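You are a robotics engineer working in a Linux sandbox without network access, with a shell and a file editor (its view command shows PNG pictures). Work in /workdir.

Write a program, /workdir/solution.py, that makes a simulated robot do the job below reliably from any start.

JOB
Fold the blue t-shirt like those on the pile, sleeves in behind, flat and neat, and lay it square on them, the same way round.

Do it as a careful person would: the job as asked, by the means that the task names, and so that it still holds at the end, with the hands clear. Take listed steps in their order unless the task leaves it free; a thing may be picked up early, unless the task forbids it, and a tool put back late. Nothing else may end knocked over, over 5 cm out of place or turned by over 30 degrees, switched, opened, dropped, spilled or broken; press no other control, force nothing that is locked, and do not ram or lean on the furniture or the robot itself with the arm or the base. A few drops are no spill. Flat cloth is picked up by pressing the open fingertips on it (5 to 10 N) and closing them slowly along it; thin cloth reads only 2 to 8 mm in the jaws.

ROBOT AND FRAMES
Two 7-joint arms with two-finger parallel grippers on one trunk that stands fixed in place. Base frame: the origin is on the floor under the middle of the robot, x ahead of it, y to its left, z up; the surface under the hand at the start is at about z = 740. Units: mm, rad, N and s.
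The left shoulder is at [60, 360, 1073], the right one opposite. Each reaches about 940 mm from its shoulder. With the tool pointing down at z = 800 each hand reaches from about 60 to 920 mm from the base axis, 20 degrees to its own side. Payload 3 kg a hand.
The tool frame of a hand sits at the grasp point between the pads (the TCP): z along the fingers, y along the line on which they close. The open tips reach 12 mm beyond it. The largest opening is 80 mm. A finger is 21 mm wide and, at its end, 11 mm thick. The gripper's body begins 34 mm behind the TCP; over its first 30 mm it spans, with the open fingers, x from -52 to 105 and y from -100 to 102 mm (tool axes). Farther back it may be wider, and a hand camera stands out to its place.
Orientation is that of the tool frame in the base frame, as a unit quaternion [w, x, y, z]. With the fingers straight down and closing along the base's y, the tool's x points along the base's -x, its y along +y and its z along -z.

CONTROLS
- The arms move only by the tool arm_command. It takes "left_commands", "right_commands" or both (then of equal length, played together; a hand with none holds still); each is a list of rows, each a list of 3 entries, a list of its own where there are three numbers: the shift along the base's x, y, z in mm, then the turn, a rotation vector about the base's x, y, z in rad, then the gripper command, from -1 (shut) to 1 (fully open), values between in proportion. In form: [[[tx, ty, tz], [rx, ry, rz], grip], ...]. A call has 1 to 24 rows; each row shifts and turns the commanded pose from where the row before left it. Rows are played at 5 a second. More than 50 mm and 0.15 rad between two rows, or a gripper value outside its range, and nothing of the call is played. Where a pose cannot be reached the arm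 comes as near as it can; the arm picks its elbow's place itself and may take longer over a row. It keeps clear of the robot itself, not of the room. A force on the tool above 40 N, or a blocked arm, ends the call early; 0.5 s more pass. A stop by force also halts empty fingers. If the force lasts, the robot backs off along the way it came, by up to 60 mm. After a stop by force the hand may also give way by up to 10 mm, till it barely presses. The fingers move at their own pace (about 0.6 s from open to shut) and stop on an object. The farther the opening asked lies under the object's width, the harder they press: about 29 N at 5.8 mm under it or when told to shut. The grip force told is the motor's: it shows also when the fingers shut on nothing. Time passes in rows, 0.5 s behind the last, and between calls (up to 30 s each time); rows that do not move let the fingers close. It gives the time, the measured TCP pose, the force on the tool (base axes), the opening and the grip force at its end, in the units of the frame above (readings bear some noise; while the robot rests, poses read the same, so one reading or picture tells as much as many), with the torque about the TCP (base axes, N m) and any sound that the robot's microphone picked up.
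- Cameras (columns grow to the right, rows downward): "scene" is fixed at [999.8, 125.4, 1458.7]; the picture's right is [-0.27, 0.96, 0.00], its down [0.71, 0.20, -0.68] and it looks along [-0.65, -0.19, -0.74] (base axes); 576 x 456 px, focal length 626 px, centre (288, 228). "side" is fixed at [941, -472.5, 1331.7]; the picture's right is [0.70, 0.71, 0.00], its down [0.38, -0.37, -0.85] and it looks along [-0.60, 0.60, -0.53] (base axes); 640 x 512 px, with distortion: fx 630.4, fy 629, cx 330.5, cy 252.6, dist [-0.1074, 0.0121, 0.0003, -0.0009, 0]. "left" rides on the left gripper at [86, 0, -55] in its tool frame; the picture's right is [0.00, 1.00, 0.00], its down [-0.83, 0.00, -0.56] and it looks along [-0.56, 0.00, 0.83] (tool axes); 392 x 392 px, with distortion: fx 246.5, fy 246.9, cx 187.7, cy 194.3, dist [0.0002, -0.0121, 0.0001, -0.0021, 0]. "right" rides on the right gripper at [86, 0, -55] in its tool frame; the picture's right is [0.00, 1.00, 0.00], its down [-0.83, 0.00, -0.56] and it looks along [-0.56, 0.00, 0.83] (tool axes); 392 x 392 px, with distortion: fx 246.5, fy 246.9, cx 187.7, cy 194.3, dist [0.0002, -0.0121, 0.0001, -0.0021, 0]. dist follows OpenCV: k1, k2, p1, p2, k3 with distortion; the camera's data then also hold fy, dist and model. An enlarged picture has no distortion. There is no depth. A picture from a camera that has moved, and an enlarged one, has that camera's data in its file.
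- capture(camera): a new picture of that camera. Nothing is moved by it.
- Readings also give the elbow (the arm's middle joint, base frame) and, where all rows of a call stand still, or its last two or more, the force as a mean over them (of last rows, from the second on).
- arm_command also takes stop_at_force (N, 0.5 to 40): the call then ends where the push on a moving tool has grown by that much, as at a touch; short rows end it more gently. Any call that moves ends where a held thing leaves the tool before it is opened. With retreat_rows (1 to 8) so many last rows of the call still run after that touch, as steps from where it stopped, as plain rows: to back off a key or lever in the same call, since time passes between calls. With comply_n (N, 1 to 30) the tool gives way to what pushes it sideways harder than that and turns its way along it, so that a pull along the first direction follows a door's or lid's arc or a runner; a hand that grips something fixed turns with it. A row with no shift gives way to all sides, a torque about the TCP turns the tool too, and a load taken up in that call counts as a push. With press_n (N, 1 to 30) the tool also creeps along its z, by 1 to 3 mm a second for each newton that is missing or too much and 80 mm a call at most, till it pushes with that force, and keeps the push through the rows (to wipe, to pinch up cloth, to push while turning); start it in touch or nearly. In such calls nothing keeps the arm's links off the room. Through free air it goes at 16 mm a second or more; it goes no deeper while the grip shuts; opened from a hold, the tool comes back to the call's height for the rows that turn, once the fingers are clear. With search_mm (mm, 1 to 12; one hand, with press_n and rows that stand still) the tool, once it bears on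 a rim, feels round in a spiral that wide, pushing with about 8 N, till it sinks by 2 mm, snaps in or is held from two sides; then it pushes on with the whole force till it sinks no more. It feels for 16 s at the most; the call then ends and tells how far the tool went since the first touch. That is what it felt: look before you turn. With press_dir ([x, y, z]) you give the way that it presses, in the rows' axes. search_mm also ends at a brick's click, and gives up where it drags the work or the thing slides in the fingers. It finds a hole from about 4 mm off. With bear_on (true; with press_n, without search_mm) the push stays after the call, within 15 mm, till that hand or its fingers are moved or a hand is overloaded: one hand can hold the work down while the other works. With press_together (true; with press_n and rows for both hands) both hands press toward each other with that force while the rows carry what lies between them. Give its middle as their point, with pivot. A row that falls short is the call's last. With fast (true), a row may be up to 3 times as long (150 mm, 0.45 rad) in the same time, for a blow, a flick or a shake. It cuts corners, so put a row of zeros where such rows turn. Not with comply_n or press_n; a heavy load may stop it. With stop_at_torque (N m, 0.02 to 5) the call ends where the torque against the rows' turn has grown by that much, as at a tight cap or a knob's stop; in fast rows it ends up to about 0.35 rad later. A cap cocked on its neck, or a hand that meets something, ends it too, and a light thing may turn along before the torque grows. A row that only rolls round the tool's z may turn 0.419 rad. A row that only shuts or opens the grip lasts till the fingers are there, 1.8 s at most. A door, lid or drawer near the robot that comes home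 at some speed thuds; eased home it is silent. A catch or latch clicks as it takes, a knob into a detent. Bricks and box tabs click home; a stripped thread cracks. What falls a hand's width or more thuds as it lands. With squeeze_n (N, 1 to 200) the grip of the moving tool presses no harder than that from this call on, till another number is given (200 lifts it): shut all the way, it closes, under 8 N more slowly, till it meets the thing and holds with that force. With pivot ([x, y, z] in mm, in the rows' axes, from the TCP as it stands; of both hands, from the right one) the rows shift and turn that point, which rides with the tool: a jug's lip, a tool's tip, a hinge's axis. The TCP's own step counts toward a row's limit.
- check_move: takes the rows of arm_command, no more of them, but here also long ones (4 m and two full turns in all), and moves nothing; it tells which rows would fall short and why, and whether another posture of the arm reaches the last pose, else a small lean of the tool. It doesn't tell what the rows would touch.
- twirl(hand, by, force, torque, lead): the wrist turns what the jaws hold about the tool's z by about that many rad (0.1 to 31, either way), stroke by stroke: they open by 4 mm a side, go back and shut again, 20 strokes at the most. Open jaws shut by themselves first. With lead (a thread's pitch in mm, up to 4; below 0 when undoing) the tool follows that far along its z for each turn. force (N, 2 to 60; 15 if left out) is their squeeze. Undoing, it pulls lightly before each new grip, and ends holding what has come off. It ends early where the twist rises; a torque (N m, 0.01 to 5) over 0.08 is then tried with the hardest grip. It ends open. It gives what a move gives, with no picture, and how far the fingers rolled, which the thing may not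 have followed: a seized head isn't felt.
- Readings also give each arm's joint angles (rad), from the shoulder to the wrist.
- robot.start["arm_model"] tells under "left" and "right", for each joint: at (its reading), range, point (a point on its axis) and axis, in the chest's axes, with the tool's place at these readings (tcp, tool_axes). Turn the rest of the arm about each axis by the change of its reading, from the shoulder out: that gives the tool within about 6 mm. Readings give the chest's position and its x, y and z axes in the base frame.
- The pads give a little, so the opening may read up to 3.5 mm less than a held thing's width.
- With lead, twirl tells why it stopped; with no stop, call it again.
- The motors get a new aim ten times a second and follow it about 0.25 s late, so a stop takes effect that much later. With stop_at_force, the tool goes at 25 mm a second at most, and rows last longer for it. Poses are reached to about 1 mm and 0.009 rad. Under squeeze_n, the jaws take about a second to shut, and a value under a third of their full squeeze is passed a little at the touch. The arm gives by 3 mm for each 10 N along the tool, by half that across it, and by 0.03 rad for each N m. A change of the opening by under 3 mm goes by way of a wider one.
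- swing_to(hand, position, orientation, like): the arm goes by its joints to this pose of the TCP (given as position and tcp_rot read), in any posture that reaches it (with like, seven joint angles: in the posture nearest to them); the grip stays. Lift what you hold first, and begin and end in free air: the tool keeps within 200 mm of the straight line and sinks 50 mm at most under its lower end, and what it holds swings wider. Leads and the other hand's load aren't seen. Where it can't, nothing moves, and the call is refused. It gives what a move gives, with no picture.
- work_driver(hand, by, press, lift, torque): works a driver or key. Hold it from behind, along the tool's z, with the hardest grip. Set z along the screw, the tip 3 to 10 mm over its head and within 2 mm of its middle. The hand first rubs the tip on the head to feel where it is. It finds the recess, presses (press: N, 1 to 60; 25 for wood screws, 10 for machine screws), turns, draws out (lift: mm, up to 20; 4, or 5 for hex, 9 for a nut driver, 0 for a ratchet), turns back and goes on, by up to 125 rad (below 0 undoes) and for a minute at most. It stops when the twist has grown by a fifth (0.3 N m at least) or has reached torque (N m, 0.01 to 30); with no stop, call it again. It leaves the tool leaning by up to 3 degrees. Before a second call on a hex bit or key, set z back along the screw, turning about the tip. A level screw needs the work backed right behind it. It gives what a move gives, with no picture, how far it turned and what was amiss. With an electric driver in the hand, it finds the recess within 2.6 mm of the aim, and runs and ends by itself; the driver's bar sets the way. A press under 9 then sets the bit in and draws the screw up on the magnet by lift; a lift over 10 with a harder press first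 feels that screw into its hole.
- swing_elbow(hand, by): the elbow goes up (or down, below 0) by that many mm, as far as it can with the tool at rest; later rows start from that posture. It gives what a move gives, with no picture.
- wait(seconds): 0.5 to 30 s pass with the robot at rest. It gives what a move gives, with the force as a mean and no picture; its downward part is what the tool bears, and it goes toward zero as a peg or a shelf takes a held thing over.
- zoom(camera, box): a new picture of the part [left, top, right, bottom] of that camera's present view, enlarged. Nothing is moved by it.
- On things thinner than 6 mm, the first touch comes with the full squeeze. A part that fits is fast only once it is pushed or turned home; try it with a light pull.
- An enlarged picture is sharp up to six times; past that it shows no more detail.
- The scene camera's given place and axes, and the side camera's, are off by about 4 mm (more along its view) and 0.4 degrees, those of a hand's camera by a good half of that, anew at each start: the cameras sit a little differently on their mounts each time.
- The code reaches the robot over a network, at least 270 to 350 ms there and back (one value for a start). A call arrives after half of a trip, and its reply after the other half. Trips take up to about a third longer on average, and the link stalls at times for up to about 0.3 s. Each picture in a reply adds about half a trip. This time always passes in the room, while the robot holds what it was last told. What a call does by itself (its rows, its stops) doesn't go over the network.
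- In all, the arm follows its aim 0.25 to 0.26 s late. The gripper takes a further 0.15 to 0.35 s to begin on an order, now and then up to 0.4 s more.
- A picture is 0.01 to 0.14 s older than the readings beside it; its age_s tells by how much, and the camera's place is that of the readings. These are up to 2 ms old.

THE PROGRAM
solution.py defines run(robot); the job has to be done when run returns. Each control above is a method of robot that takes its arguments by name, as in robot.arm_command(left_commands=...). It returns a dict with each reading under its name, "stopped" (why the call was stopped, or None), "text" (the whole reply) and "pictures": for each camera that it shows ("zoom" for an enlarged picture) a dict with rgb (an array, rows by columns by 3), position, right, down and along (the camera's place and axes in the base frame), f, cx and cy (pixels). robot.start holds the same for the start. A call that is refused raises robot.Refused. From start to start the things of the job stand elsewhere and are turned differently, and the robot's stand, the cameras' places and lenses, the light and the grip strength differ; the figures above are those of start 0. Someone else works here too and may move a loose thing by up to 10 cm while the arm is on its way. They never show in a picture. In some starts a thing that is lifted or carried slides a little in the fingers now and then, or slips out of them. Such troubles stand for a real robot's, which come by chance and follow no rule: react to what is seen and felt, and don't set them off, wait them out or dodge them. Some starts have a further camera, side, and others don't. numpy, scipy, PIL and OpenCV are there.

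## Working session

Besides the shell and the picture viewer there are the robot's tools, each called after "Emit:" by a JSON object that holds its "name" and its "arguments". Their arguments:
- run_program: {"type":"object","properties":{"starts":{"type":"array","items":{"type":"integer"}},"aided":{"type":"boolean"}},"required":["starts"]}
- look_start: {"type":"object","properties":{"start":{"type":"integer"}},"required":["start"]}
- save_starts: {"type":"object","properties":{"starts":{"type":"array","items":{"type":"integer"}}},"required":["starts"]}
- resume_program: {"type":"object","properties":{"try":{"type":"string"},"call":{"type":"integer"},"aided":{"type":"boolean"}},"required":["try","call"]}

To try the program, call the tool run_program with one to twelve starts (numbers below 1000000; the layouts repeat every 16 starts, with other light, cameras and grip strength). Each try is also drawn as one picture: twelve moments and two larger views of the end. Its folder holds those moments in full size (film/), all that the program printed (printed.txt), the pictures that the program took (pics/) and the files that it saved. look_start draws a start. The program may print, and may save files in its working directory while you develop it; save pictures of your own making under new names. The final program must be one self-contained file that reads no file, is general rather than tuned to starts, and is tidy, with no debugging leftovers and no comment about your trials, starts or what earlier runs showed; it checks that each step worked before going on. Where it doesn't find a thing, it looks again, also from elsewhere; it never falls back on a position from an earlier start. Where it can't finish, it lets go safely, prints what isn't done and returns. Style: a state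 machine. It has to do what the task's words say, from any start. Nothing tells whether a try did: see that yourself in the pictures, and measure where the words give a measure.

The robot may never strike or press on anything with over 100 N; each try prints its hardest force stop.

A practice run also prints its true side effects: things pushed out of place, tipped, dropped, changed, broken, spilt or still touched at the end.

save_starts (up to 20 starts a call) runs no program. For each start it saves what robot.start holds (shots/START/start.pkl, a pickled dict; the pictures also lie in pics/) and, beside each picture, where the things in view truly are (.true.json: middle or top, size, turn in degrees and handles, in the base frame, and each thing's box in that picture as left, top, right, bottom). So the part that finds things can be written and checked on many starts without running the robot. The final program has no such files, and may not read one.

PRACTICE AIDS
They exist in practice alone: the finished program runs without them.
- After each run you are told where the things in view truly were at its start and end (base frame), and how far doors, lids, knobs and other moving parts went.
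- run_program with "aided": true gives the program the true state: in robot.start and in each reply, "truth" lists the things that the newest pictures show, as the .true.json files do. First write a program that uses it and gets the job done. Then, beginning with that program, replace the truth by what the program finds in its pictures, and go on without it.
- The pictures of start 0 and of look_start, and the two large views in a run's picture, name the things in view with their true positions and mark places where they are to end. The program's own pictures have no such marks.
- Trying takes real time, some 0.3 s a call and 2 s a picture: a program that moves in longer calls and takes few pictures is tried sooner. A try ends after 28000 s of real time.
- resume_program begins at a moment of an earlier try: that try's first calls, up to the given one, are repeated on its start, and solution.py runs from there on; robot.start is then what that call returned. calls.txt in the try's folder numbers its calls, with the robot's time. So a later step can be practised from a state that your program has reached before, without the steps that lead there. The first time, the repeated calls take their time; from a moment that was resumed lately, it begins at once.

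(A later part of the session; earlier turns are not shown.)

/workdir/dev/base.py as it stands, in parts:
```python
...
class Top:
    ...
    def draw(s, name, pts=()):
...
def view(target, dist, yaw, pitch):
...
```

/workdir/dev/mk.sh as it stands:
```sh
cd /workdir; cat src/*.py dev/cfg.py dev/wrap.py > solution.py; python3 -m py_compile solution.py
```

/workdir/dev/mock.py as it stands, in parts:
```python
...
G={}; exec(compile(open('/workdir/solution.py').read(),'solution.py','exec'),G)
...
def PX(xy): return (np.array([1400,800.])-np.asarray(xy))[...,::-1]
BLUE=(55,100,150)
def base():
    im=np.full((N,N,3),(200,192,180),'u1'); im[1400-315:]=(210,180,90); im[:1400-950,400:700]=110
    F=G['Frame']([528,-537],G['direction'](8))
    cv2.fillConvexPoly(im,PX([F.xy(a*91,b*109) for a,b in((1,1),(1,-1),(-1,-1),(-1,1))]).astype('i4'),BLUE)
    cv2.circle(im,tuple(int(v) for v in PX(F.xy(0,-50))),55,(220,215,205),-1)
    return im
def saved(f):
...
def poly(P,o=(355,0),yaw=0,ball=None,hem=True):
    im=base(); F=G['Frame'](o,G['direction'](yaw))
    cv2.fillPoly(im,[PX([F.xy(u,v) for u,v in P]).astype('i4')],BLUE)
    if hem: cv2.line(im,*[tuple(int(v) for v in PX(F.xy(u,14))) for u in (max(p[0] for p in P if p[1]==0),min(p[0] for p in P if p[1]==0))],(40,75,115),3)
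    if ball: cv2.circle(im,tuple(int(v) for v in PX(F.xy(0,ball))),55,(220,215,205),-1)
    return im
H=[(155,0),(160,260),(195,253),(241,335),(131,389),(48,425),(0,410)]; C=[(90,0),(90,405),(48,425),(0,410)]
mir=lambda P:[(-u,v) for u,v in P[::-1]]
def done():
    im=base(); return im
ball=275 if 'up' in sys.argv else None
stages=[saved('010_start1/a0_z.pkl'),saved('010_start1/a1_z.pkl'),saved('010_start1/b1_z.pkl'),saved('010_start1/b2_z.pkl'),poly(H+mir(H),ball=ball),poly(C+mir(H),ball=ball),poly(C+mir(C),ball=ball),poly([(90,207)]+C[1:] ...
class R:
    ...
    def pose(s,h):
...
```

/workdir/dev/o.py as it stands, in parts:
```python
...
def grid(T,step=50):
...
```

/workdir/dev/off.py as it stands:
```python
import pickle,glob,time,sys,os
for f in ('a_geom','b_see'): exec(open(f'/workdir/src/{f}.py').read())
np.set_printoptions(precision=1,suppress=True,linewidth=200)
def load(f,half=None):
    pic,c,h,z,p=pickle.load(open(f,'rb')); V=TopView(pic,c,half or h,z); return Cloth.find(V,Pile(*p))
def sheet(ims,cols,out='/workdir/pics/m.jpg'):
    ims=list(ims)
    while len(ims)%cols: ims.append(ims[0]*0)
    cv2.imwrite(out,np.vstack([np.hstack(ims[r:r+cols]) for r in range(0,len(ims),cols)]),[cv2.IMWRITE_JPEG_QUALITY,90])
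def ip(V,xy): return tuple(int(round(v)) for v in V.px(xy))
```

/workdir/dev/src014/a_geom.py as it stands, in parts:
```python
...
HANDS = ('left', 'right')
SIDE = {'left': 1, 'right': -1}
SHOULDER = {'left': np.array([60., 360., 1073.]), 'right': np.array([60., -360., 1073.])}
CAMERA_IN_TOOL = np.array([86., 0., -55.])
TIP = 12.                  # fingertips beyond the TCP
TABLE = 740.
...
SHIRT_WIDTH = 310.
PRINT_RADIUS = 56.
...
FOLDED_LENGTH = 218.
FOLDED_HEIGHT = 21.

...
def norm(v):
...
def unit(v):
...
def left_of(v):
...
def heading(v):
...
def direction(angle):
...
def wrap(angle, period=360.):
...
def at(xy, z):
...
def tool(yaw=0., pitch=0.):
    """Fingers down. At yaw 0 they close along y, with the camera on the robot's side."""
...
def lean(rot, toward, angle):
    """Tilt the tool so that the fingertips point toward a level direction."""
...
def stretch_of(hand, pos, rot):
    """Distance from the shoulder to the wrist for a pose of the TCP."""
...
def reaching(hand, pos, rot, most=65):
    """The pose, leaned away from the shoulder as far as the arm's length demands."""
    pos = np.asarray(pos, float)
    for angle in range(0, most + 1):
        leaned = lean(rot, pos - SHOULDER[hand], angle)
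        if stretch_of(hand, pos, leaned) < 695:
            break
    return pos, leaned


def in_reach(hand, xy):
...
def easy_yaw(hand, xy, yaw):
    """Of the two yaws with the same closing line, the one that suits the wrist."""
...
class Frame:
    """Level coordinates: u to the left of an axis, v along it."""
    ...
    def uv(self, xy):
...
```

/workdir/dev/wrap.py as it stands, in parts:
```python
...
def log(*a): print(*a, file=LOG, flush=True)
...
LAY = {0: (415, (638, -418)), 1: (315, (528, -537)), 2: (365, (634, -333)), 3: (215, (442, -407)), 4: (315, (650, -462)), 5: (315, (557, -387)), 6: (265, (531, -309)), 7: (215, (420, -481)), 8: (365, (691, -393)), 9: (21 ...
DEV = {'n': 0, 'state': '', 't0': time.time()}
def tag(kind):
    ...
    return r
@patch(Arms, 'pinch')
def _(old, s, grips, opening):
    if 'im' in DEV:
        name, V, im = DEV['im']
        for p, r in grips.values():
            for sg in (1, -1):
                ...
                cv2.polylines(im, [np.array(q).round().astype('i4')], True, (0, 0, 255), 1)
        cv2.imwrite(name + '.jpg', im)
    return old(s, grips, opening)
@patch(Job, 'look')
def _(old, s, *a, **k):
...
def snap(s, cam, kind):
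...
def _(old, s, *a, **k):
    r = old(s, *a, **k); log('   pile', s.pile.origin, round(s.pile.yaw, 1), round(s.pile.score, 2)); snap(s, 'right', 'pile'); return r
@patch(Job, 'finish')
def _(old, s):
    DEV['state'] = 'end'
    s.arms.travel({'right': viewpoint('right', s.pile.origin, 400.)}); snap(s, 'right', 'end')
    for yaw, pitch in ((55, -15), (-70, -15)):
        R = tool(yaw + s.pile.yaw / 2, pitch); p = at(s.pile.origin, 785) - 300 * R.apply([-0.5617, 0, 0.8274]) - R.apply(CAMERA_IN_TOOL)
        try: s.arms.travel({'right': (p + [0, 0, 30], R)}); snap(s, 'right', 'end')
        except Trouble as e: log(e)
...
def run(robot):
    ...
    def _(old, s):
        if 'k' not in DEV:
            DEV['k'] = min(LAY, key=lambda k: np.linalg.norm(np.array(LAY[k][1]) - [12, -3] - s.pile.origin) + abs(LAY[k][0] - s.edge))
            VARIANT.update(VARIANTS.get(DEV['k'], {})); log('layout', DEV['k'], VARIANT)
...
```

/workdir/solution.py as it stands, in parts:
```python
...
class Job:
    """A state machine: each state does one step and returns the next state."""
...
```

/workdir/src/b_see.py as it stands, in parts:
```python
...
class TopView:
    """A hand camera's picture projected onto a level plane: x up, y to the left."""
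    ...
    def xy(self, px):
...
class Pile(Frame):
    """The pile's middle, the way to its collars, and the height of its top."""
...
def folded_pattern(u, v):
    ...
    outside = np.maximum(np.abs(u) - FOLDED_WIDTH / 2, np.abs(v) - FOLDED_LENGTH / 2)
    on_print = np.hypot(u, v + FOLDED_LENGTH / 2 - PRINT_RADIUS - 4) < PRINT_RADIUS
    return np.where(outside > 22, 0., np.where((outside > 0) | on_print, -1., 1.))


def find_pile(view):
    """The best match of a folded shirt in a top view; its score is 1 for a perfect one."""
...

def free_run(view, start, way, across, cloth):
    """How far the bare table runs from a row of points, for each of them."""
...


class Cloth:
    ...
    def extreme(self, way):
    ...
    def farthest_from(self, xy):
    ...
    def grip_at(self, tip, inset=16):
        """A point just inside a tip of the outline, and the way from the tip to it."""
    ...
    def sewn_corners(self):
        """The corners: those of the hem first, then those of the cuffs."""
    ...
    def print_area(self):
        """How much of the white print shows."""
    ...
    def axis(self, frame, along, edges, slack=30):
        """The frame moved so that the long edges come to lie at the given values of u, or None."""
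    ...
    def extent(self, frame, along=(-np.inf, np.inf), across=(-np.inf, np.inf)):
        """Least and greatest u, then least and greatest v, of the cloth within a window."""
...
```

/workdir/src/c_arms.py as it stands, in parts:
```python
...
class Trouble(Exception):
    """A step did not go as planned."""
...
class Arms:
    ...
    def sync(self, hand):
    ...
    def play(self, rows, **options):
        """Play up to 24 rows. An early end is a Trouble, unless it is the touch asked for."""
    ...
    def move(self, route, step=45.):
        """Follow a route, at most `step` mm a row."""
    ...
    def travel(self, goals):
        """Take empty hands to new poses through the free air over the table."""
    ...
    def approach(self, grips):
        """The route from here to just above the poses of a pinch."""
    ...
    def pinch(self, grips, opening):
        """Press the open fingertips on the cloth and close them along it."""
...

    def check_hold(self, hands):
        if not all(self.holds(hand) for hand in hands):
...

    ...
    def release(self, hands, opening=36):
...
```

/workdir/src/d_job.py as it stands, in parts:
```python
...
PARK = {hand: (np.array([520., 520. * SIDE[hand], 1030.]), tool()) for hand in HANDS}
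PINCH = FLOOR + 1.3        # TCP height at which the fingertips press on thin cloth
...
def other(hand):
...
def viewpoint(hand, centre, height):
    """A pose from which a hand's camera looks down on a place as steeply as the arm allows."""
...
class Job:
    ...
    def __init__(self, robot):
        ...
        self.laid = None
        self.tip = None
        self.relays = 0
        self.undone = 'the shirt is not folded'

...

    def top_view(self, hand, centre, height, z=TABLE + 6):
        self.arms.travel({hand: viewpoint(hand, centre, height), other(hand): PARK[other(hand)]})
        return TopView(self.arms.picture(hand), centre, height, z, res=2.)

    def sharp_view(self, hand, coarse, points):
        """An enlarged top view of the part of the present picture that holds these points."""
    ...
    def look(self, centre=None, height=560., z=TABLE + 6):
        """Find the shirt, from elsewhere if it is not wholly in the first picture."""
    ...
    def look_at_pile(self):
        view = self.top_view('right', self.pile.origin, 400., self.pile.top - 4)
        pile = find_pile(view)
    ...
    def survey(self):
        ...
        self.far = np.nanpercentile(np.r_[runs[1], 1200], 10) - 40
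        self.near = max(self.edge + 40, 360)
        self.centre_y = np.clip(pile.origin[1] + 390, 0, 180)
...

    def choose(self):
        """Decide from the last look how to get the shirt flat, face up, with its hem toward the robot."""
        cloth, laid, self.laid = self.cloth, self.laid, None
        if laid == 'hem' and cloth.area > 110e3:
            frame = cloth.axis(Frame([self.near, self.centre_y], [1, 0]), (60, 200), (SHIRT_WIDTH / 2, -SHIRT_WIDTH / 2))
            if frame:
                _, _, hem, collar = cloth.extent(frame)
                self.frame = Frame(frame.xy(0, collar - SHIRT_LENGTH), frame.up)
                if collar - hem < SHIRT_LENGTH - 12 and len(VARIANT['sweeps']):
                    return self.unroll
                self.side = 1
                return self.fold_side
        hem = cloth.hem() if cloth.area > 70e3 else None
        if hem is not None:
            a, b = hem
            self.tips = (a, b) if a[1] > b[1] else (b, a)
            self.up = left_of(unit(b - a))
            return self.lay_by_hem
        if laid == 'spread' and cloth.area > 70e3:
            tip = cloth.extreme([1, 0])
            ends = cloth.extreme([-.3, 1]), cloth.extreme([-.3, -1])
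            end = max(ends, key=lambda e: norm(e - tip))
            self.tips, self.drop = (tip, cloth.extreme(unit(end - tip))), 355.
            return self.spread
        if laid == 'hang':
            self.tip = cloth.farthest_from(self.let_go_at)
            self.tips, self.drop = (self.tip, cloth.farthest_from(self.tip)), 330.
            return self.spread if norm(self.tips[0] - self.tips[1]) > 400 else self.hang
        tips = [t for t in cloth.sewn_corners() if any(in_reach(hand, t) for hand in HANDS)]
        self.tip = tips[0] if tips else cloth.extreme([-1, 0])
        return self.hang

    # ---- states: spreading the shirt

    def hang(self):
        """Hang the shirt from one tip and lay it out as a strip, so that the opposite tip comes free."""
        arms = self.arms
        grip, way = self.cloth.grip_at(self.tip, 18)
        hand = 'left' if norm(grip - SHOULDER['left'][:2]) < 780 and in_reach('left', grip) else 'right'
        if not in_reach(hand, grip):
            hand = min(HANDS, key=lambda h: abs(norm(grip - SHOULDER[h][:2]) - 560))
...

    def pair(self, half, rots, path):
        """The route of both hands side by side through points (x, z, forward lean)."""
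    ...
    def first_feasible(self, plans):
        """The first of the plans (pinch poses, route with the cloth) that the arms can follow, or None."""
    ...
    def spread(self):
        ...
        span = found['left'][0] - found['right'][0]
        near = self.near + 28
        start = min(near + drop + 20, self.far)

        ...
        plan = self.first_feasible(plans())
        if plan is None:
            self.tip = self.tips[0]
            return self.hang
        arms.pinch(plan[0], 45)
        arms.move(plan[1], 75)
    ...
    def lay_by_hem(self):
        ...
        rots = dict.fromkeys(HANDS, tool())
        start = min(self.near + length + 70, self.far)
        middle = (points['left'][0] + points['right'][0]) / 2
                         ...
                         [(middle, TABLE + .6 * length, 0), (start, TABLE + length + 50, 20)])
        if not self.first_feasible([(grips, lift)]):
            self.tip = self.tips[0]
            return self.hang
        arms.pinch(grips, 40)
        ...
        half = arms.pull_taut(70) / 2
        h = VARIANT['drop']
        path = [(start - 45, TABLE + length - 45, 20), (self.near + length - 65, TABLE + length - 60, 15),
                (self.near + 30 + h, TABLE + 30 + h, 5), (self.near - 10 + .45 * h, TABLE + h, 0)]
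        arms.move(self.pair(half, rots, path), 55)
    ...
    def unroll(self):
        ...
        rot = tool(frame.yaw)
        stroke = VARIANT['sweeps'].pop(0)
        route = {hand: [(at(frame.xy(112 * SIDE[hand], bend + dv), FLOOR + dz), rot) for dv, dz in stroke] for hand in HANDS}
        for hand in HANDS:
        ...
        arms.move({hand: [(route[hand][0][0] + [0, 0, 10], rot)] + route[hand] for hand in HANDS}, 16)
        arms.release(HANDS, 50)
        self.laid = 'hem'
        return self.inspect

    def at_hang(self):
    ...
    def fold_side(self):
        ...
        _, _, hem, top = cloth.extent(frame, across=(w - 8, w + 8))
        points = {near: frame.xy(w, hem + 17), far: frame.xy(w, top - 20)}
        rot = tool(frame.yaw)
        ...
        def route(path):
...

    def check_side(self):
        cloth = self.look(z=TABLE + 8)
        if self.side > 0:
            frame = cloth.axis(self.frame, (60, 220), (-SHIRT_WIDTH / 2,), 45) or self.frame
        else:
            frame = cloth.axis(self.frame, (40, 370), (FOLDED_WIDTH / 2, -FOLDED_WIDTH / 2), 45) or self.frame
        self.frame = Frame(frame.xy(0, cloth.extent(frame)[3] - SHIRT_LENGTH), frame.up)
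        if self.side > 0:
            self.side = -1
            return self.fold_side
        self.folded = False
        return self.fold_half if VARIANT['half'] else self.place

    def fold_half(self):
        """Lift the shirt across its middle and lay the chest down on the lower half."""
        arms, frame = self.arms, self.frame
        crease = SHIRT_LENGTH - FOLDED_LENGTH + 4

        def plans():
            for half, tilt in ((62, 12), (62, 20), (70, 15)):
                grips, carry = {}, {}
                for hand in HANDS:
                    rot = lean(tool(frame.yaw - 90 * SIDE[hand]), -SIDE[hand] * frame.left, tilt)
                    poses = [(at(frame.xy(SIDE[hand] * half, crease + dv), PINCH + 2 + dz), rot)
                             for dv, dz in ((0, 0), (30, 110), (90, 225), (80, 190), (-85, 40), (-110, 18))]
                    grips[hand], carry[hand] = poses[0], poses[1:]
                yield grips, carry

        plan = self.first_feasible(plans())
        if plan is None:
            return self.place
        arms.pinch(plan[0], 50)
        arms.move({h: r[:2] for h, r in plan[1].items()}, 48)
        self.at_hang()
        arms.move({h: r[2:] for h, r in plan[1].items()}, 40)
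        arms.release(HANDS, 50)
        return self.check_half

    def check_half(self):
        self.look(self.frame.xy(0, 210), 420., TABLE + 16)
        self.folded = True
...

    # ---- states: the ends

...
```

```bash
cd /workdir && python3 - <<'E'
s=open('src/a_geom.py').read()
a=s.index("PRINT_RADIUS"); b=s.index("FOLDED_HEIGHT")
s=s[:a]+'''PRINT_RADIUS = 54.
PRINT_TO_COLLAR = 165.
PRINT_TO_MIDDLE = 58.      # on a folded shirt
FOLDED_WIDTH = 176.
FOLDED_LENGTH = 219.
'''+s[b:]
s=s.replace("        if stretch_of(hand, pos, leaned) < 695:","        if stretch_of(hand, pos, leaned) < STRETCH:")
s=s.replace("TIP = 12. ","STRETCH = 698.             # the farthest that a wrist goes from its shoulder\nTIP = 12. ")
open('src/a_geom.py','w').write(s)

s=open('src/b_see.py').read()
s=s.replace("np.hypot(u, v + FOLDED_LENGTH / 2 - PRINT_RADIUS - 4) < PRINT_RADIUS","np.hypot(u, v + PRINT_TO_MIDDLE) < PRINT_RADIUS")
s=s.replace('''def free_run(''','''def find_print(view, guess, within):
    """The whole ball print near a guess: a frame at its middle that points to the collar, or None."""
    half = int((PRINT_RADIUS + 16) / view.res)
    r = np.hypot(*np.mgrid[-half:half + 1, -half:half + 1]) * view.res
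    disc, ring = r < PRINT_RADIUS - 4, np.abs(r - PRINT_RADIUS - 9) < 6
    pattern = (.5 * ring / ring.sum() - .5 * disc / disc.sum()).astype('f')
    match = cv2.filter2D(np.where(view.blue, 1., -1.).astype('f'), -1, pattern)
    _, score, _, px = cv2.minMaxLoc(np.where(norm(view.grid - guess.origin) < within, match, -1))
    if score < .6:
        return None
    middle = view.xy(px)
    white = np.percentile(view.shade[norm(view.grid - middle) < PRINT_RADIUS - 4], 80)
    dark = np.clip(white - view.shade - .5, 0, .6) * ~view.blue + 1e-6
    for _ in range(2):
        patch = norm(view.grid - middle) < 23
        middle = np.average(view.grid[patch], 0, dark[patch])
    patches = np.abs(norm(view.grid - middle) - 39) < 11
    angles = np.radians(heading((view.grid[patches] - middle).T))
    yaw = np.degrees(np.angle(dark[patches] @ np.exp(5j * angles))) / 5
    return Frame(middle, direction(guess.yaw + wrap(yaw - guess.yaw, 72)))


def free_run(''')
open('src/b_see.py','w').write(s)
E
cat > dev/t7.py <<'E'
exec(open('/workdir/dev/off.py').read())
top=pickle.load(open('dev/top.pkl','rb'))
for f,k in [('runs/016_start1/p18_pile.pkl',1),('runs/016_start3/p11_pile.pkl',3),('runs/016_start7/p16_pile.pkl',7)]:
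    pic=pickle.load(open(f,'rb')); c=top[k]['centre'][:2]; T=Frame(c,direction(top[k]['yaw']+90))
    V=TopView(pic,c,220,780,1.); t=time.time(); P=find_pile(V); t1=time.time(); B=find_print(V,Frame(P.xy(0,-58),P.up),30)
    print(np.array(T.uv(P.origin)),round(P.yaw-T.yaw,1),round(P.score,2),np.array(T.uv(B.origin)),round(B.yaw-T.yaw,1),t1-t,time.time()-t1)
for f in ['runs/016_start3/p10_look.pkl','runs/016_start3/p08_look.pkl','runs/016_start3/p06_look.pkl','runs/016_start1/p05_look.pkl','runs/016_start7/p05_look.pkl','runs/016_start7/p03_look.pkl','runs/016_start7/p10_look.pkl','runs/016_start0/p06_look.pkl']:
    C=load(f); B=find_print(C.view,Frame(C.middle,[1,0]),300)
    if B: 
        A=C.axis(Frame(B.xy(0,-260),B.up),(60,220),(155,-155)) or C.axis(Frame(B.xy(0,-260),B.up),(60,220),(-155,)) or C.axis(Frame(B.xy(0,-260),B.up),(40,370),(88,-88))
        print(f,B.origin,round(B.yaw,1),C.extent(B),A and (round(A.yaw,1),np.array(A.uv(B.origin))))
    else: print(f,None)
E
python3 dev/t7.py
```

```text
[ 0.2 -3.6] 0.2 0.82 [  0.2 -59.9] 0.8 0.29171228408813477 0.09184646606445312
[ 0.9 -4.7] 0.1 0.82 [  0.9 -61.4] 0.7 0.29378724098205566 0.0708305835723877
[ 1.5 -1.4] -0.0 0.82 [  1.6 -57.8] 0.6 0.30289793014526367 0.08130121231079102
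runs/016_start3/p10_look.pkl [571.3  -9.5] -6.1 [ -88.    94.  -269.   153.6] (np.float64(-5.5), array([ -3.3, 260. ]))
runs/016_start3/p08_look.pkl [573.2  -6.1] -7.3 [-228.1   92.9 -269.2  153.6] (np.float64(-7.4), array([ -3.2, 260. ]))
runs/016_start3/p06_look.pkl [573.2 -11.8] -3.0 [-231.4  229.3 -268.1  154.4] (np.float64(-5.0), array([ -0.2, 260.2]))
runs/016_start1/p05_look.pkl [560.9  -3.9] 0.6 [-210.2  231.6 -227.1  156.8] (np.float64(-0.9), array([ -1.4, 260.1]))
runs/016_start7/p05_look.pkl [558.2   4.4] 4.2 [-228.7  216.9 -227.1  149.7] (np.float64(0.4), array([ -2.3, 260.9]))
runs/016_start7/p03_look.pkl [460.8 -38.7] 26.0 [-165.1  245.1 -176.2  236.9] (np.float64(9.7), array([ 24. , 260.2]))
runs/016_start7/p10_look.pkl None
runs/016_start0/p06_look.pkl [521.6  37.3] 27.2 [-269.5  217.5 -158.9  261.8] (np.float64(32.6), array([ -4.9, 260.9]))
```

```bash
cd /workdir && python3 - <<'E'
s=open('src/a_geom.py').read()
s=s.replace("PRINT_TO_COLLAR = 165.\n","HEM, CREASE, COLLAR = -269., -62., 154.    # along the shirt, from the middle of its print\n")
open('src/a_geom.py','w').write(s)

s=open('src/d_job.py').read()
s=s.replace("self.near = max(self.edge + 40, 360)","self.near = max(self.edge + 70, 370)")
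s=s.replace("        self.tip = None\n        self.relays = 0\n","        self.tip, self.side = None, 1\n        self.starts = self.strokes = self.slides = 0\n")
a=s.index("    def choose(self):"); b=s.index("    def pair(self")
s=s[:a]+'''    def choose(self):
        """Decide from the last look how to get the shirt flat, face up, with its hem toward the robot."""
        cloth, laid, self.laid = self.cloth, self.laid, None
        self.frame = self.flat_frame()
        if self.frame:
            hem = cloth.extent(self.frame, across=(-120, 120))[2]
            turned_up = hem > HEM + 14 and self.frame.xy(0, hem)[0] > self.edge + 6
            if turned_up and self.strokes < 3:
                return self.unroll
            self.side = 1
            return self.fold_side
        self.strokes = 0
        hem = cloth.hem() if cloth.area > 70e3 else None
        if hem is not None:
            self.up = left_of(unit(hem[1] - hem[0]))
            self.tips = hem if cloth.print_area() > 40 else hem[::-1]
            if self.tips[0][1] < self.tips[1][1] - 30:
                self.tip, self.side = self.tips[0], 1
                return self.hang
            if self.up[0] < .5:
                return self.lay_by_hem
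            self.tips, self.drop = (cloth.extreme([.3, 1]), cloth.extreme([.3, -1])), 355.
            return self.spread
        if laid == 'spread' and cloth.area > 70e3:
            tip = cloth.extreme([1, 0])
            ends = cloth.extreme([-.3, 1]), cloth.extreme([-.3, -1])
            end = max(ends, key=lambda e: norm(e - tip))
            self.tips, self.drop = (tip, cloth.extreme(unit(end - tip))), 355.
            return self.spread
        if laid == 'hang':
            self.tip, self.side = cloth.farthest_from(self.let_go_at), -self.side
            self.tips, self.drop = (self.tip, cloth.farthest_from(self.tip)), 330.
            return self.spread if norm(self.tips[0] - self.tips[1]) > 400 else self.hang
        if laid == 'hem' and cloth.area > 110e3 and cloth.print_area() < 40:
            self.tip, self.side = cloth.extreme([-1, -.6]), 1
            return self.hang
        tips = [t for t in cloth.sewn_corners() if any(in_reach(hand, t) for hand in HANDS)][:3]
        self.tip, self.side = tips[self.starts % len(tips)] if tips else cloth.extreme([-1, 0]), 1
        self.starts += 1
        return self.hang

    def flat_frame(self):
        """The frame of the shirt if it lies flat and face up at the work place, else None."""
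        cloth = self.cloth
        ball = find_print(cloth.view, Frame([self.near + 200, self.centre_y], [1, 0]), 110)
        frame = ball and cloth.axis(ball, (-200, -60), (SHIRT_WIDTH / 2, -SHIRT_WIDTH / 2))
        if frame and cloth.area > 115e3 and abs(frame.yaw) < 20:
            _, _, hem, collar = cloth.extent(frame)
            if hem < HEM + 60 and abs(collar - COLLAR) < 18:
                return frame
        return None

    # ---- states: spreading the shirt

    def hang(self):
        """Hang the shirt from one tip and lay it out as a strip, so that the opposite tip comes free."""
        arms, side = self.arms, self.side
        grip, way = self.cloth.grip_at(self.tip, 18)
        hand = 'left' if side > 0 else 'right'
        if not 330 < norm(grip - SHOULDER[hand][:2]) < 790:
            hand = min(HANDS, key=lambda h: abs(norm(grip - SHOULDER[h][:2]) - 560))
        arms.travel({other(hand): PARK[other(hand)]})
        rot = tool(easy_yaw(hand, grip, heading(way)))
        arms.pinch({hand: reaching(hand, at(grip, PINCH), rot, 20)}, 45)
        x = max(self.edge + 170, 450)
        start, end = self.centre_y - 200 * side, self.centre_y + 270 * side
        top = np.array([x, start, TABLE + 550])
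        arms.move({hand: [reaching(hand, p, rot) for p in ((at(grip, TABLE + 120) + top) / 2, top)]}, 90)
        path = [(x, start + 30 * side, TABLE + 480), (x, start + 190 * side, TABLE + 340),
                (x, end - 50 * side, TABLE + 60), (x, end, TABLE + 28)]
        arms.move({hand: [reaching(hand, p, rot) for p in path]}, 60)
        arms.release([hand])
        self.laid, self.let_go_at = 'hang', np.array([x, end])
        return self.inspect

'''+s[b:]
s=s.replace("        near = self.near + 28\n","        near = max(self.near, 388)\n")
s=s.replace('''        if plan is None:
            self.tip = self.tips[0]
            return self.hang
        arms.pinch(plan[0], 45)''','''        if plan is None:
            self.tip, self.side = tips['left'], 1
            return self.hang
        arms.pinch(plan[0], 45)''')
s=s.replace("start = min(self.near + length + 70, self.far)","start = min(self.near + length + 70, self.far, 930)")
s=s.replace('''        if not self.first_feasible([(grips, lift)]):
            self.tip = self.tips[0]
''','''        if not self.first_feasible([(grips, lift)]):
            self.tip, self.side = self.tips[0], 1
''')
s=s.replace('''        h = VARIANT['drop']
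''','').replace("(self.near + 30 + h, TABLE + 30 + h, 5), (self.near - 10 + .45 * h, TABLE + h, 0)]","(self.near + 55, TABLE + 55, 5), (self.near, TABLE + 26, 0)]")
s=s.replace("        stroke = VARIANT['sweeps'].pop(0)\n","        stroke = ((62, 8), (-35, 8)) if self.strokes == 0 else ((62, 5), (28, 5), (8, 12), (-15, 14), (-40, 8))\n        self.strokes += 1\n")
s=s.replace('''        arms.release(HANDS, 50)
        self.laid = 'hem'
''','''        arms.release(HANDS, 50)
''')
s=s.replace("points = {near: frame.xy(w, hem + 17), far: frame.xy(w, top - 20)}","points = {near: frame.xy(w, hem + 17), far: frame.xy(w, top - 20)}")
a=s.index("    def check_side(self):"); b=s.index("    # ---- states: the ends")
s=s[:a]+'''    def check_side(self):
        cloth = self.look(z=TABLE + 8)
        ball = find_print(cloth.view, self.frame, 80)
        if ball is None:
            raise Trouble('the print is not in sight')
        if self.side > 0:
            edges = cloth.axis(ball, (-200, -60), (FOLDED_WIDTH / 2, -SHIRT_WIDTH / 2))
            self.frame = Frame(ball.origin, (edges or ball).up)
            self.side = -1
            return self.fold_side
        self.frame = cloth.axis(ball, (-230, 110), (FOLDED_WIDTH / 2, -FOLDED_WIDTH / 2)) or ball
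        return self.fold_half

    def on_crease(self, frame, v, z, tilt):
        """Both hands side by side across the shirt, leaned away from each other."""
        return {hand: reaching(hand, at(frame.xy(SIDE[hand] * 63, v), z),
                               lean(tool(frame.yaw - 90 * SIDE[hand]), -SIDE[hand] * frame.left, tilt), 46)
                for hand in HANDS}

    def fold_half(self):
        """Lift the shirt across its middle, so that its halves hang together, and lay it on the pile."""
        arms, frame = self.arms, self.frame
        self.look_at_pile()
        pile = self.pile

        def carry(spot, tilt):
            lifted = Frame(frame.xy(0, CREASE + 90), frame.up)
            above = Frame(spot.xy(0, 108), spot.up)
            between = [Frame(lifted.origin + f * (above.origin - lifted.origin), lifted.up + f * (above.up - lifted.up))
                       for f in (.33, .67, 1)]
            stations = [(frame, CREASE + 30, PINCH + 110), (lifted, 0, PINCH + 235)]
            stations += [(place, 0, pile.top + 240) for place in between]
            stations += [(spot, v, pile.top + h) for v, h in ((105, 200), (25, 125), (-60, 48), (-87, 28))]
            poses = [self.on_crease(*station, tilt) for station in stations]
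            return {hand: [pose[hand] for pose in poses] for hand in HANDS}

        def plans():
            offsets = [(u, -v) for u in range(0, 141, 10) for v in range(0, u + 1, 10)]
            offsets.sort(key=lambda uv: uv[0] - 2 * uv[1])
            tried = 0
            for self.offset in offsets:
                spot = Frame(pile.xy(*self.offset), pile.up)
                ends = [self.on_crease(spot, v, pile.top + h, 12)['left'] for v, h in ((108, 240), (105, 200), (-87, 28))]
                if all(stretch_of('left', *pose) < STRETCH for pose in ends) and tried < 6:
                    tried += 1
                    for tilt in (12, 20):
                        yield self.on_crease(frame, CREASE, PINCH + 2, tilt), carry(spot, tilt)

        arms.travel(PARK)
        plan = self.first_feasible(plans())
        if plan is None:
            raise Trouble('the pile is out of reach')
        arms.pinch(plan[0], 50)
        arms.move({hand: route[:5] for hand, route in plan[1].items()}, 48)
        self.at_hang()
        arms.move({hand: route[5:] for hand, route in plan[1].items()}, 35)
        arms.release(HANDS, 36)
        self.packet = Frame(pile.xy(*self.offset), pile.up)
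        return self.check_pile

    def check_pile(self):
        """See how the folded shirt lies on the pile."""
        pile = self.pile
        view = self.top_view('right', (pile.origin + self.packet.origin) / 2, 400., pile.top + 14, 1.)
        ball = find_print(view, Frame(self.packet.xy(0, -PRINT_TO_MIDDLE), self.packet.up), 45)
        if ball:
            self.packet = Frame(ball.xy(0, PRINT_TO_MIDDLE - 4), ball.up)
        self.seen_packet(view, ball)
        if self.slides == 0 and VARIANT.get('shove'):
            self.pile = Pile(pile.xy(*VARIANT['shove']), pile.up, pile.top)
        square = norm(self.packet.origin - self.pile.origin) < 14 and abs(wrap(self.packet.yaw - pile.yaw)) < 6
        return self.finish if square or self.slides >= 3 else self.slide

    def seen_packet(self, view, ball):
        pass

    def slide(self):
        """Pinch the folded shirt at the edge that has to lead, and draw it square onto the pile."""
        arms, packet, pile = self.arms, self.packet, self.pile
        self.slides += 1
        half_u, half_v = FOLDED_WIDTH / 2 - 16, FOLDED_LENGTH / 2 - 22
        rim = [(side * half_u, v) for side in (1, -1) for v in np.linspace(-half_v, half_v - 15, 12)]
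        rim += [(u, -half_v) for u in np.linspace(-half_u, half_u, 9)]

        def miss(uv):
            """What is left of the turn after a pull at this point; a push counts as worse."""
            arm = packet.xy(*uv) - packet.origin
            point, shift, turn = packet.xy(*uv), pile.xy(*uv) - packet.xy(*uv), 0.
            for _ in range(10):
                lever = direction(heading(arm) + turn) * norm(arm)
                turn += np.degrees(left_of(lever) @ shift / 10 / (arm @ arm + 80 ** 2))
            return abs(wrap(packet.yaw + turn - pile.yaw)) + 20 * max(0., .6 - unit(arm) @ unit(shift))

        u, v = min(rim, key=miss)
        across = (v == -half_v) != VARIANT['across']
        rots = [tool(easy_yaw('right', packet.xy(u, v), f.yaw + (0 if across else 90))) for f in (packet,)]
        rots.append(Rotation.from_euler('z', wrap(pile.yaw - packet.yaw), degrees=True) * rots[0])
        arms.press_pinch('right', reaching('right', at(packet.xy(u, v), pile.top + TIP + 22), rots[0], 15), VARIANT['opening'])
        z = pile.top + TIP + VARIANT['lift']
        arms.move({'right': [(at(packet.xy(u, v), z), rots[0]), (at(pile.xy(u, v), z), rots[1]),
                             (at(pile.xy(u, v), pile.top + TIP + 10), rots[1])]}, 16)
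        arms.release(['right'], VARIANT['opening'])
        self.packet = Frame(pile.origin, pile.up)
        return self.check_pile

'''+s[b:]
s=s.replace('''    def top_view(self, hand, centre, height, z=TABLE + 6):''','''    def top_view(self, hand, centre, height, z=TABLE + 6, res=2.):''').replace("centre, height, z, res=2.)\n\n    def sharp","centre, .3 * height * res + 120, z, res)\n\n    def sharp")
s=s.replace("self.top_view('right', self.pile.origin, 400., self.pile.top - 4)","self.top_view('right', self.pile.origin, 400., self.pile.top - 2, 1.)")
open('src/d_job.py','w').write(s)

s=open('src/c_arms.py').read()
s=s.replace('''    def check_hold(self''','''    def press_pinch(self, hand, pose, opening):
        """A pinch on a surface whose height is found by touch, from a pose just above it."""
        self.grip[hand] = opening / 40 - 1
        self.move({hand: self.approach({hand: pose})[hand] + [pose]}, 100)
        self.play({hand: [[[0, 0, 0], [0, 0, 0], self.grip[hand]]] * 8}, press_n=VARIANT['press'])
        self.sync(hand)
        self.grip[hand] = -1.
        self.play({hand: [[[0, 0, dz], [0, 0, 0], -1.] for dz in (0, 0, 8)]})
        self.check_hold([hand])

    def check_hold(self''')
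s=s.replace("> .8]\n        except","> 1.]\n        except")
open('src/c_arms.py','w').write(s)

s=open('dev/wrap.py').read()
s=s.replace("@patch(Job, 'finish')","""@patch(Job, 'seen_packet')
def _(old, s, view, ball):
    name = tag('packet'); pickle.dump(view.pic, open(name + '.pkl', 'wb')); im = view.rgb[:, :, ::-1].copy()
    for F, c in ((s.pile, (0, 255, 0)), (s.packet, (0, 255, 255))):
        for a, b in ((1, 1), (1, -1), (-1, -1), (-1, 1)): cv2.circle(im, tuple(int(v) for v in view.px(F.xy(88 * a, 110 * b))), 2, c, -1)
    DEV['im'] = name, view, im; cv2.imwrite(name + '.jpg', im)
    log('  ', name, 'ball' if ball else 'NO BALL', 'offset', s.offset, 'now', np.array(s.pile.uv(s.packet.origin)), round(s.packet.yaw - s.pile.yaw, 1))
@patch(Job, 'finish')""")
s=s.replace("@patch(Arms, 'pinch')\ndef _(old, s, grips, opening):\n    if 'im' in DEV:","@patch(Arms, 'press_pinch')\ndef _(old, s, hand, pose, opening):\n    mark({hand: pose}, opening); return old(s, hand, pose, opening)\n@patch(Arms, 'pinch')\ndef _(old, s, grips, opening):\n    mark(grips, opening); return old(s, grips, opening)\ndef mark(grips, opening):\n    if 'im' in DEV:").replace("        cv2.imwrite(name + '.jpg', im)\n    return old(s, grips, opening)\n","        cv2.imwrite(name + '.jpg', im)\n")
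s=s.replace("    s.arms.travel({'right': viewpoint('right', s.pile.origin, 400.)}); snap(s, 'right', 'end')\n","")
s=s.replace("np.array(LAY[k][1]) - [12, -3]","np.array(LAY[k][1]) - [5, -3]")
s=s.replace("; snap(s, 'right', 'pile'); return r","; return r")
open('dev/wrap.py','w').write(s)
E
cat > dev/cfg.py <<'E'



STATES = 'survey inspect choose hang spread lay_by_hem unroll fold_side check_side fold_half slide check_pile'.split()
LIMIT = (400, 3000)
EQ = dict(up=([(-45, 85), (-125, 170)],) * 2, down=([(-122, 130), (-80, 65), (-40, 35), (-6, 14)],) * 2)
VARIANT = dict(w=82, across=False, opening=45, press=8, lift=22, **EQ)
VARIANTS = {3: dict(shove=(-30, 0), across=True), 0: dict(across=True), 1: dict(), 12: dict(opening=56, press=11, lift=30)}
E
sh dev/mk.sh
python3 - <<'E'
s=open('/workdir/dev/mock.py').read()
s=s.replace("    if ball: cv2.circle(im,tuple(int(v) for v in PX(F.xy(0,ball))),55,(220,215,205),-1)\n","    if ball: draw(im,F,ball)\n")
s=s.replace("    cv2.circle(im,tuple(int(v) for v in PX(F.xy(0,-50))),55,(220,215,205),-1)\n","    draw(im,F,-58)\n")
s=s.replace("def base():","""def draw(im,F,v0):
    cv2.circle(im,tuple(int(v) for v in PX(F.xy(0,v0))),54,(220,215,205),-1)
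    for u,v in [(0,0)]+[39*G['direction'](90+72*k) for k in range(5)]: cv2.circle(im,tuple(int(v) for v in PX(F.xy(u,v0+v))),11,(36,38,44),-1)
def base():""")
s=s.replace("ball=275 if","ball=269 if").replace("poly([(90,207)]+C[1:]+mir(C[1:])+[(-90,207)],hem=False),done()]","done()]")
open('/workdir/dev/mock.py','w').write(s)
E
python3 dev/mock.py up
```

```text
SURVEY t=0
   p01_look area 30613.0 print 0.0 mid [637.8 -52.4] ext None
layout 1 {'w': 82, 'across': False, 'opening': 45, 'press': 8, 'lift': 22, 'up': ([(-45, 85), (-125, 170)], [(-45, 85), (-125, 170)]), 'down': ([(-122, 130), (-80, 65), (
CHOOSE t=5 311.13630215903595 381.13630215903595 911.136302159036 0.0 [ 521.1 -525.8] 8.225337718213629
HANG t=5
INSPECT t=19
   p02_look area 52142.0 print 0.0 mid [500.6  70.7] ext None
CHOOSE t=21
SPREAD t=21
INSPECT t=37
   p03_look area 96744.0 print 0.0 mid [444.9  42.1] ext None
CHOOSE t=40
SPREAD t=40
INSPECT t=56
   p04_look area 104038.0 print 703.0 mid [473.4  35.5] ext None
CHOOSE t=58
HANG t=58
INSPECT t=72
   p05_look area 140535.0 print 6598.0 mid [569.1   0.4] ext None
CHOOSE t=74
FOLD_SIDE t=74
CHECK_SIDE t=88
   p07_look area 107029.0 print 6557.0 mid [566.3 -41. ] ext [-225.7   89.3 -268.3  148.7]
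FOLD_SIDE t=91
CHECK_SIDE t=104
   p09_look area 74315.0 print 6596.0 mid [562.7   0.5] ext [ -90.1   89.5 -267.6  150.5]
FOLD_HALF t=107
   pile [ 524.7 -535.9] 8.3 0.78
CHECK_PILE t=126
   p11_packet NO BALL offset (90, 0) now [90. -0.] 0.0
SLIDE t=129
CHECK_PILE t=139
   p12_packet ball offset (90, 0) now [-1.4  5.5] -0.5
```

```bash
cd /workdir && python3 - <<'E'
import pickle
top=pickle.load(open('dev/top.pkl','rb'))
open('dev/k3.py','w').write('''
YAW = %r
def run(robot):
    cm = robot.check_move
    def check(**k):
        r = cm(**k); DEV['check'] = r['text']; return r
    robot.check_move = check
    job = Job(robot); arms = job.arms; DEV['state'] = 'end'
    class Stop(Exception): pass
    def stop(*a): raise Stop()
    arms.pinch = stop; job.look_at_pile = lambda: None
    for k, (x0, p) in LAY.items():
        near = max(x0 + 70, 370); yc = np.clip(p[1] + 390, 0, 180)
        job.frame = Frame([near + 200, yc], direction(-3)); job.pile = Pile(p, direction(YAW[k]), 782.)
        log('CASE', k)
        try: job.fold_half()
        except Stop: log('  ok', job.offset)
        except Trouble as e: log('  FAIL', e)
''' % {k:t['yaw']+90 for k,t in top.items()})
E
cat src/*.py dev/cfg.py dev/wrap.py dev/k3.py > solution.py
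```

```text
(no output)
```

Emit:
{"name": "run_program", "arguments": {"starts": [3], "aided": true}}

```text
start 3: the program ran to its end; ended at 36 s after 40 calls; force stops 0; side effects: none; picture: runs/017_start3/film.png
truly, at the start (base frame, mm): blue t-shirt middle [477.0, -76.0, 762.0]; folded blue t-shirt middle [442.0, -407.0, 771.0], turned -95.0 degrees; folded blue t-shirt middle [452.0, -409.0, 750.0], turned -97.0 degrees
truly, at the end (base frame, mm): blue t-shirt middle [477.0, -76.0, 762.0]; folded blue t-shirt middle [442.0, -407.0, 771.0], turned -95.0 degrees; folded blue t-shirt middle [452.0, -409.0, 750.0], turned -97.0 degrees
```

```bash
cd /workdir && grep -v "^   \[\|FOLD_HALF" runs/017*/log.txt | sed 's/cannot {.*}/cannot/' | cut -c1-330
```

```text
CASE 0
  ok (140, -20)
CASE 1
  ok (90, 0)
CASE 2
  ok (50, -50)
CASE 3
   cannot right hand would fall short: row 12 (row 12: the arm would meet the robot's body; short by 31.0 mm and 0.0 rad; another posture of the arm reaches the last pose)
  ok (0, 0)
CASE 4
   cannot left hand would fall short: row 11 (row 11: the arm would meet the other arm; short by 18.0 mm and 0.035 rad; another posture of the arm reaches the last pose)
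  ok (110, 0)
CASE 5
  ok (0, 0)
CASE 6
   cannot left hand would fall short: row 7, 8, 9, 10, 11, 12 (row 7: joint 1 at its end (1 is at the shoulder); short by 56.0 mm and 0.017 rad; another posture of the arm reaches the last pose)
  ok (0, 0)
CASE 7
   cannot right hand would fall short: row 12 (row 12: the arm would meet the robot's body; short by 30.0 mm and 0.0 rad; another posture of the arm reaches the last pose)
  ok (20, 0)
CASE 8
  ok (60, 0)
CASE 9
  ok (90, 0)
CASE 10
   cannot right hand would fall short: row 12 (row 12: the arm would meet the robot's body; short by 22.0 mm and 0.0 rad; another posture of the arm reaches the last pose)
  ok (40, 0)
CASE 11
   cannot left hand would fall short: row 10, 11 (row 10: the arm would meet the other arm; short by 20.0 mm and 0.052 rad; another posture of the arm reaches the last pose)
right hand would fall short: row 11, 12 (row 11: the arm would meet the other arm; short by 24.0 mm and 0.0 rad; another posture of the 
  ok (0, 0)
CASE 12
  ok (140, -90)
CASE 13
   cannot left hand would fall short: row 11 (row 11: the arm would meet the other arm; short by 38.0 mm and 0.087 rad; another posture of the arm reaches the last pose)
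  ok (100, 0)
CASE 14
  ok (0, 0)
CASE 15
   cannot left hand would fall short: row 7, 8, 9, 10, 11, 12 (row 7: joint 1 at its end (1 is at the shoulder); short by 34.0 mm and 0.017 rad; another posture of the arm reaches the last pose)
  ok (0, 0)
```

```bash
cd /workdir && sed -i 's/for tilt in (12, 20):/for tilt in (19, 12):/' src/d_job.py && sh dev/mk.sh && python3 -c "
import pickle
s=pickle.load(open('shots/1/start.pkl','rb'))
for h in ('left','right'): print([j['range'] for j in s['arm_model'][h]['joints']] if 'joints' in s['arm_model'][h] else s['arm_model'][h])
"
```

```text
{'at': [0.30875, 0.13265, 0.07069, 1.89333, -0.0103, 1.11596, 0.3838], 'range': [[-2.86234, 2.86234], [-1.72788, 1.72788], [-2.86234, 2.86234], [0.10472, 3.03687], [-2.86234, 2.86234], [-0.57596, 3.12414], [-3.64774, 2.07694]], 'point': [[60.0, 360.0, 0.0], [60.0, 360.0, 0.0], [99.8, 347.3, 313.2], [175.8, 317.0, 302.3], [529.6, 175.2, 207.7], [529.6, 175.2, 207.7], [611.2, 142.3, 100.7]], 'axis': [[0.0, 0.0, -1.0], [0.3039, 0.9527, 0.0], [-0.126, 0.0402, -0.9912], [0.3698, 0.9291, -0.0093], [-0.8331, 0.336, 0.4394], [0.374, 0.9274, 0.0], [0.0001, 0.0, 1.0]], 'slides': [False, False, False, False, False, False, False], 'tcp': [611.2, 142.3, 0.7], 'tool_axes': [[-1.0, -0.0005, 0.0001], [-0.0005, 1.0, 0.0], [-0.0001, 0.0, -1.0]]}
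{'at': [0.01204, -0.34366, 0.08343, 2.39843, 0.03176, 1.08629, 0.0754], 'range': [[-2.86234, 2.86234], [-1.72788, 1.72788], [-2.86234, 2.86234], [0.10472, 3.03687], [-2.86234, 2.86234], [-0.57596, 3.12414], [-3.64774, 2.07694]], 'point': [[60.0, -360.0, 0.0], [60.0, -360.0, 0.0], [-46.5, -361.3, 297.5], [30.8, -353.5, 325.2], [407.7, -322.2, 219.2], [407.7, -322.2, 219.2], [495.5, -315.6, 112.2]], 'axis': [[0.0, 0.0, 1.0], [-0.012, 0.9999, 0.0], [-0.3369, -0.004, 0.9415], [-0.0905, 0.9955, -0.0281], [0.8822, 0.067, -0.466], [-0.0758, 0.9971, -0.0001], [-0.0003, -0.0001, -1.0]], 'slides': [False, False, False, False, False, False, False], 'tcp': [495.4, -315.6, 12.2], 'tool_axes': [[-1.0, -0.0004, 0.0003], [-0.0004, 1.0, -0.0001], [-0.0003, -0.0001, -1.0]]}
```

Emit:
{"name": "run_program", "arguments": {"starts": [1,3,12,0], "aided": true}}

```text
start 1: the program ran to its end; ended at 401 s after 196 calls; force stops 0; side effects: returned tee is still touched; picture: runs/018_start1/film.png
truly, at the start (base frame, mm): blue t-shirt middle [641.0, -51.0, 762.0]; folded blue t-shirt middle [528.0, -537.0, 771.0], turned -82.0 degrees; folded blue t-shirt middle [539.0, -526.0, 750.0], turned -84.0 degrees
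truly, at the end (base frame, mm): blue t-shirt middle [506.0, -450.0, 784.0]; folded blue t-shirt middle [528.0, -537.0, 771.0], turned -82.0 degrees; folded blue t-shirt middle [539.0, -526.0, 750.0], turned -84.0 degrees

start 3: the program ran to its end; ended at 266 s after 117 calls; force stops 0; side effects: none; picture: runs/018_start3/film.png
truly, at the start (base frame, mm): blue t-shirt middle [477.0, -76.0, 762.0]; folded blue t-shirt middle [442.0, -407.0, 771.0], turned -95.0 degrees; folded blue t-shirt middle [452.0, -409.0, 750.0], turned -97.0 degrees
truly, at the end (base frame, mm): blue t-shirt middle [427.0, -432.0, 792.0]; folded blue t-shirt middle [442.0, -407.0, 771.0], turned -95.0 degrees; folded blue t-shirt middle [451.0, -409.0, 750.0], turned -98.0 degrees

start 12: the program ran to its end; ended at 291 s after 122 calls; force stops 0; side effects: none; picture: runs/018_start12/film.png
truly, at the start (base frame, mm): blue t-shirt middle [602.0, -151.0, 762.0]; folded blue t-shirt middle [642.0, -536.0, 771.0], turned -88.0 degrees; folded blue t-shirt middle [652.0, -531.0, 750.0], turned -90.0 degrees
truly, at the end (base frame, mm): blue t-shirt middle [610.0, -529.0, 781.0]; folded blue t-shirt middle [671.0, -583.0, 771.0], turned -76.0 degrees; folded blue t-shirt middle [668.0, -557.0, 750.0], turned -82.0 degrees

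start 0: the program ran to its end; ended at 228 s after 107 calls; force stops 0; side effects: none; picture: runs/018_start0/film.png
truly, at the start (base frame, mm): blue t-shirt middle [639.0, -4.0, 762.0]; folded blue t-shirt middle [638.0, -418.0, 771.0], turned -99.0 degrees; folded blue t-shirt middle [647.0, -421.0, 750.0], turned -101.0 degrees
truly, at the end (base frame, mm): blue t-shirt middle [617.0, -413.0, 786.0]; folded blue t-shirt middle [651.0, -476.0, 771.0], turned -87.0 degrees; folded blue t-shirt middle [654.0, -451.0, 750.0], turned -93.0 degrees
```

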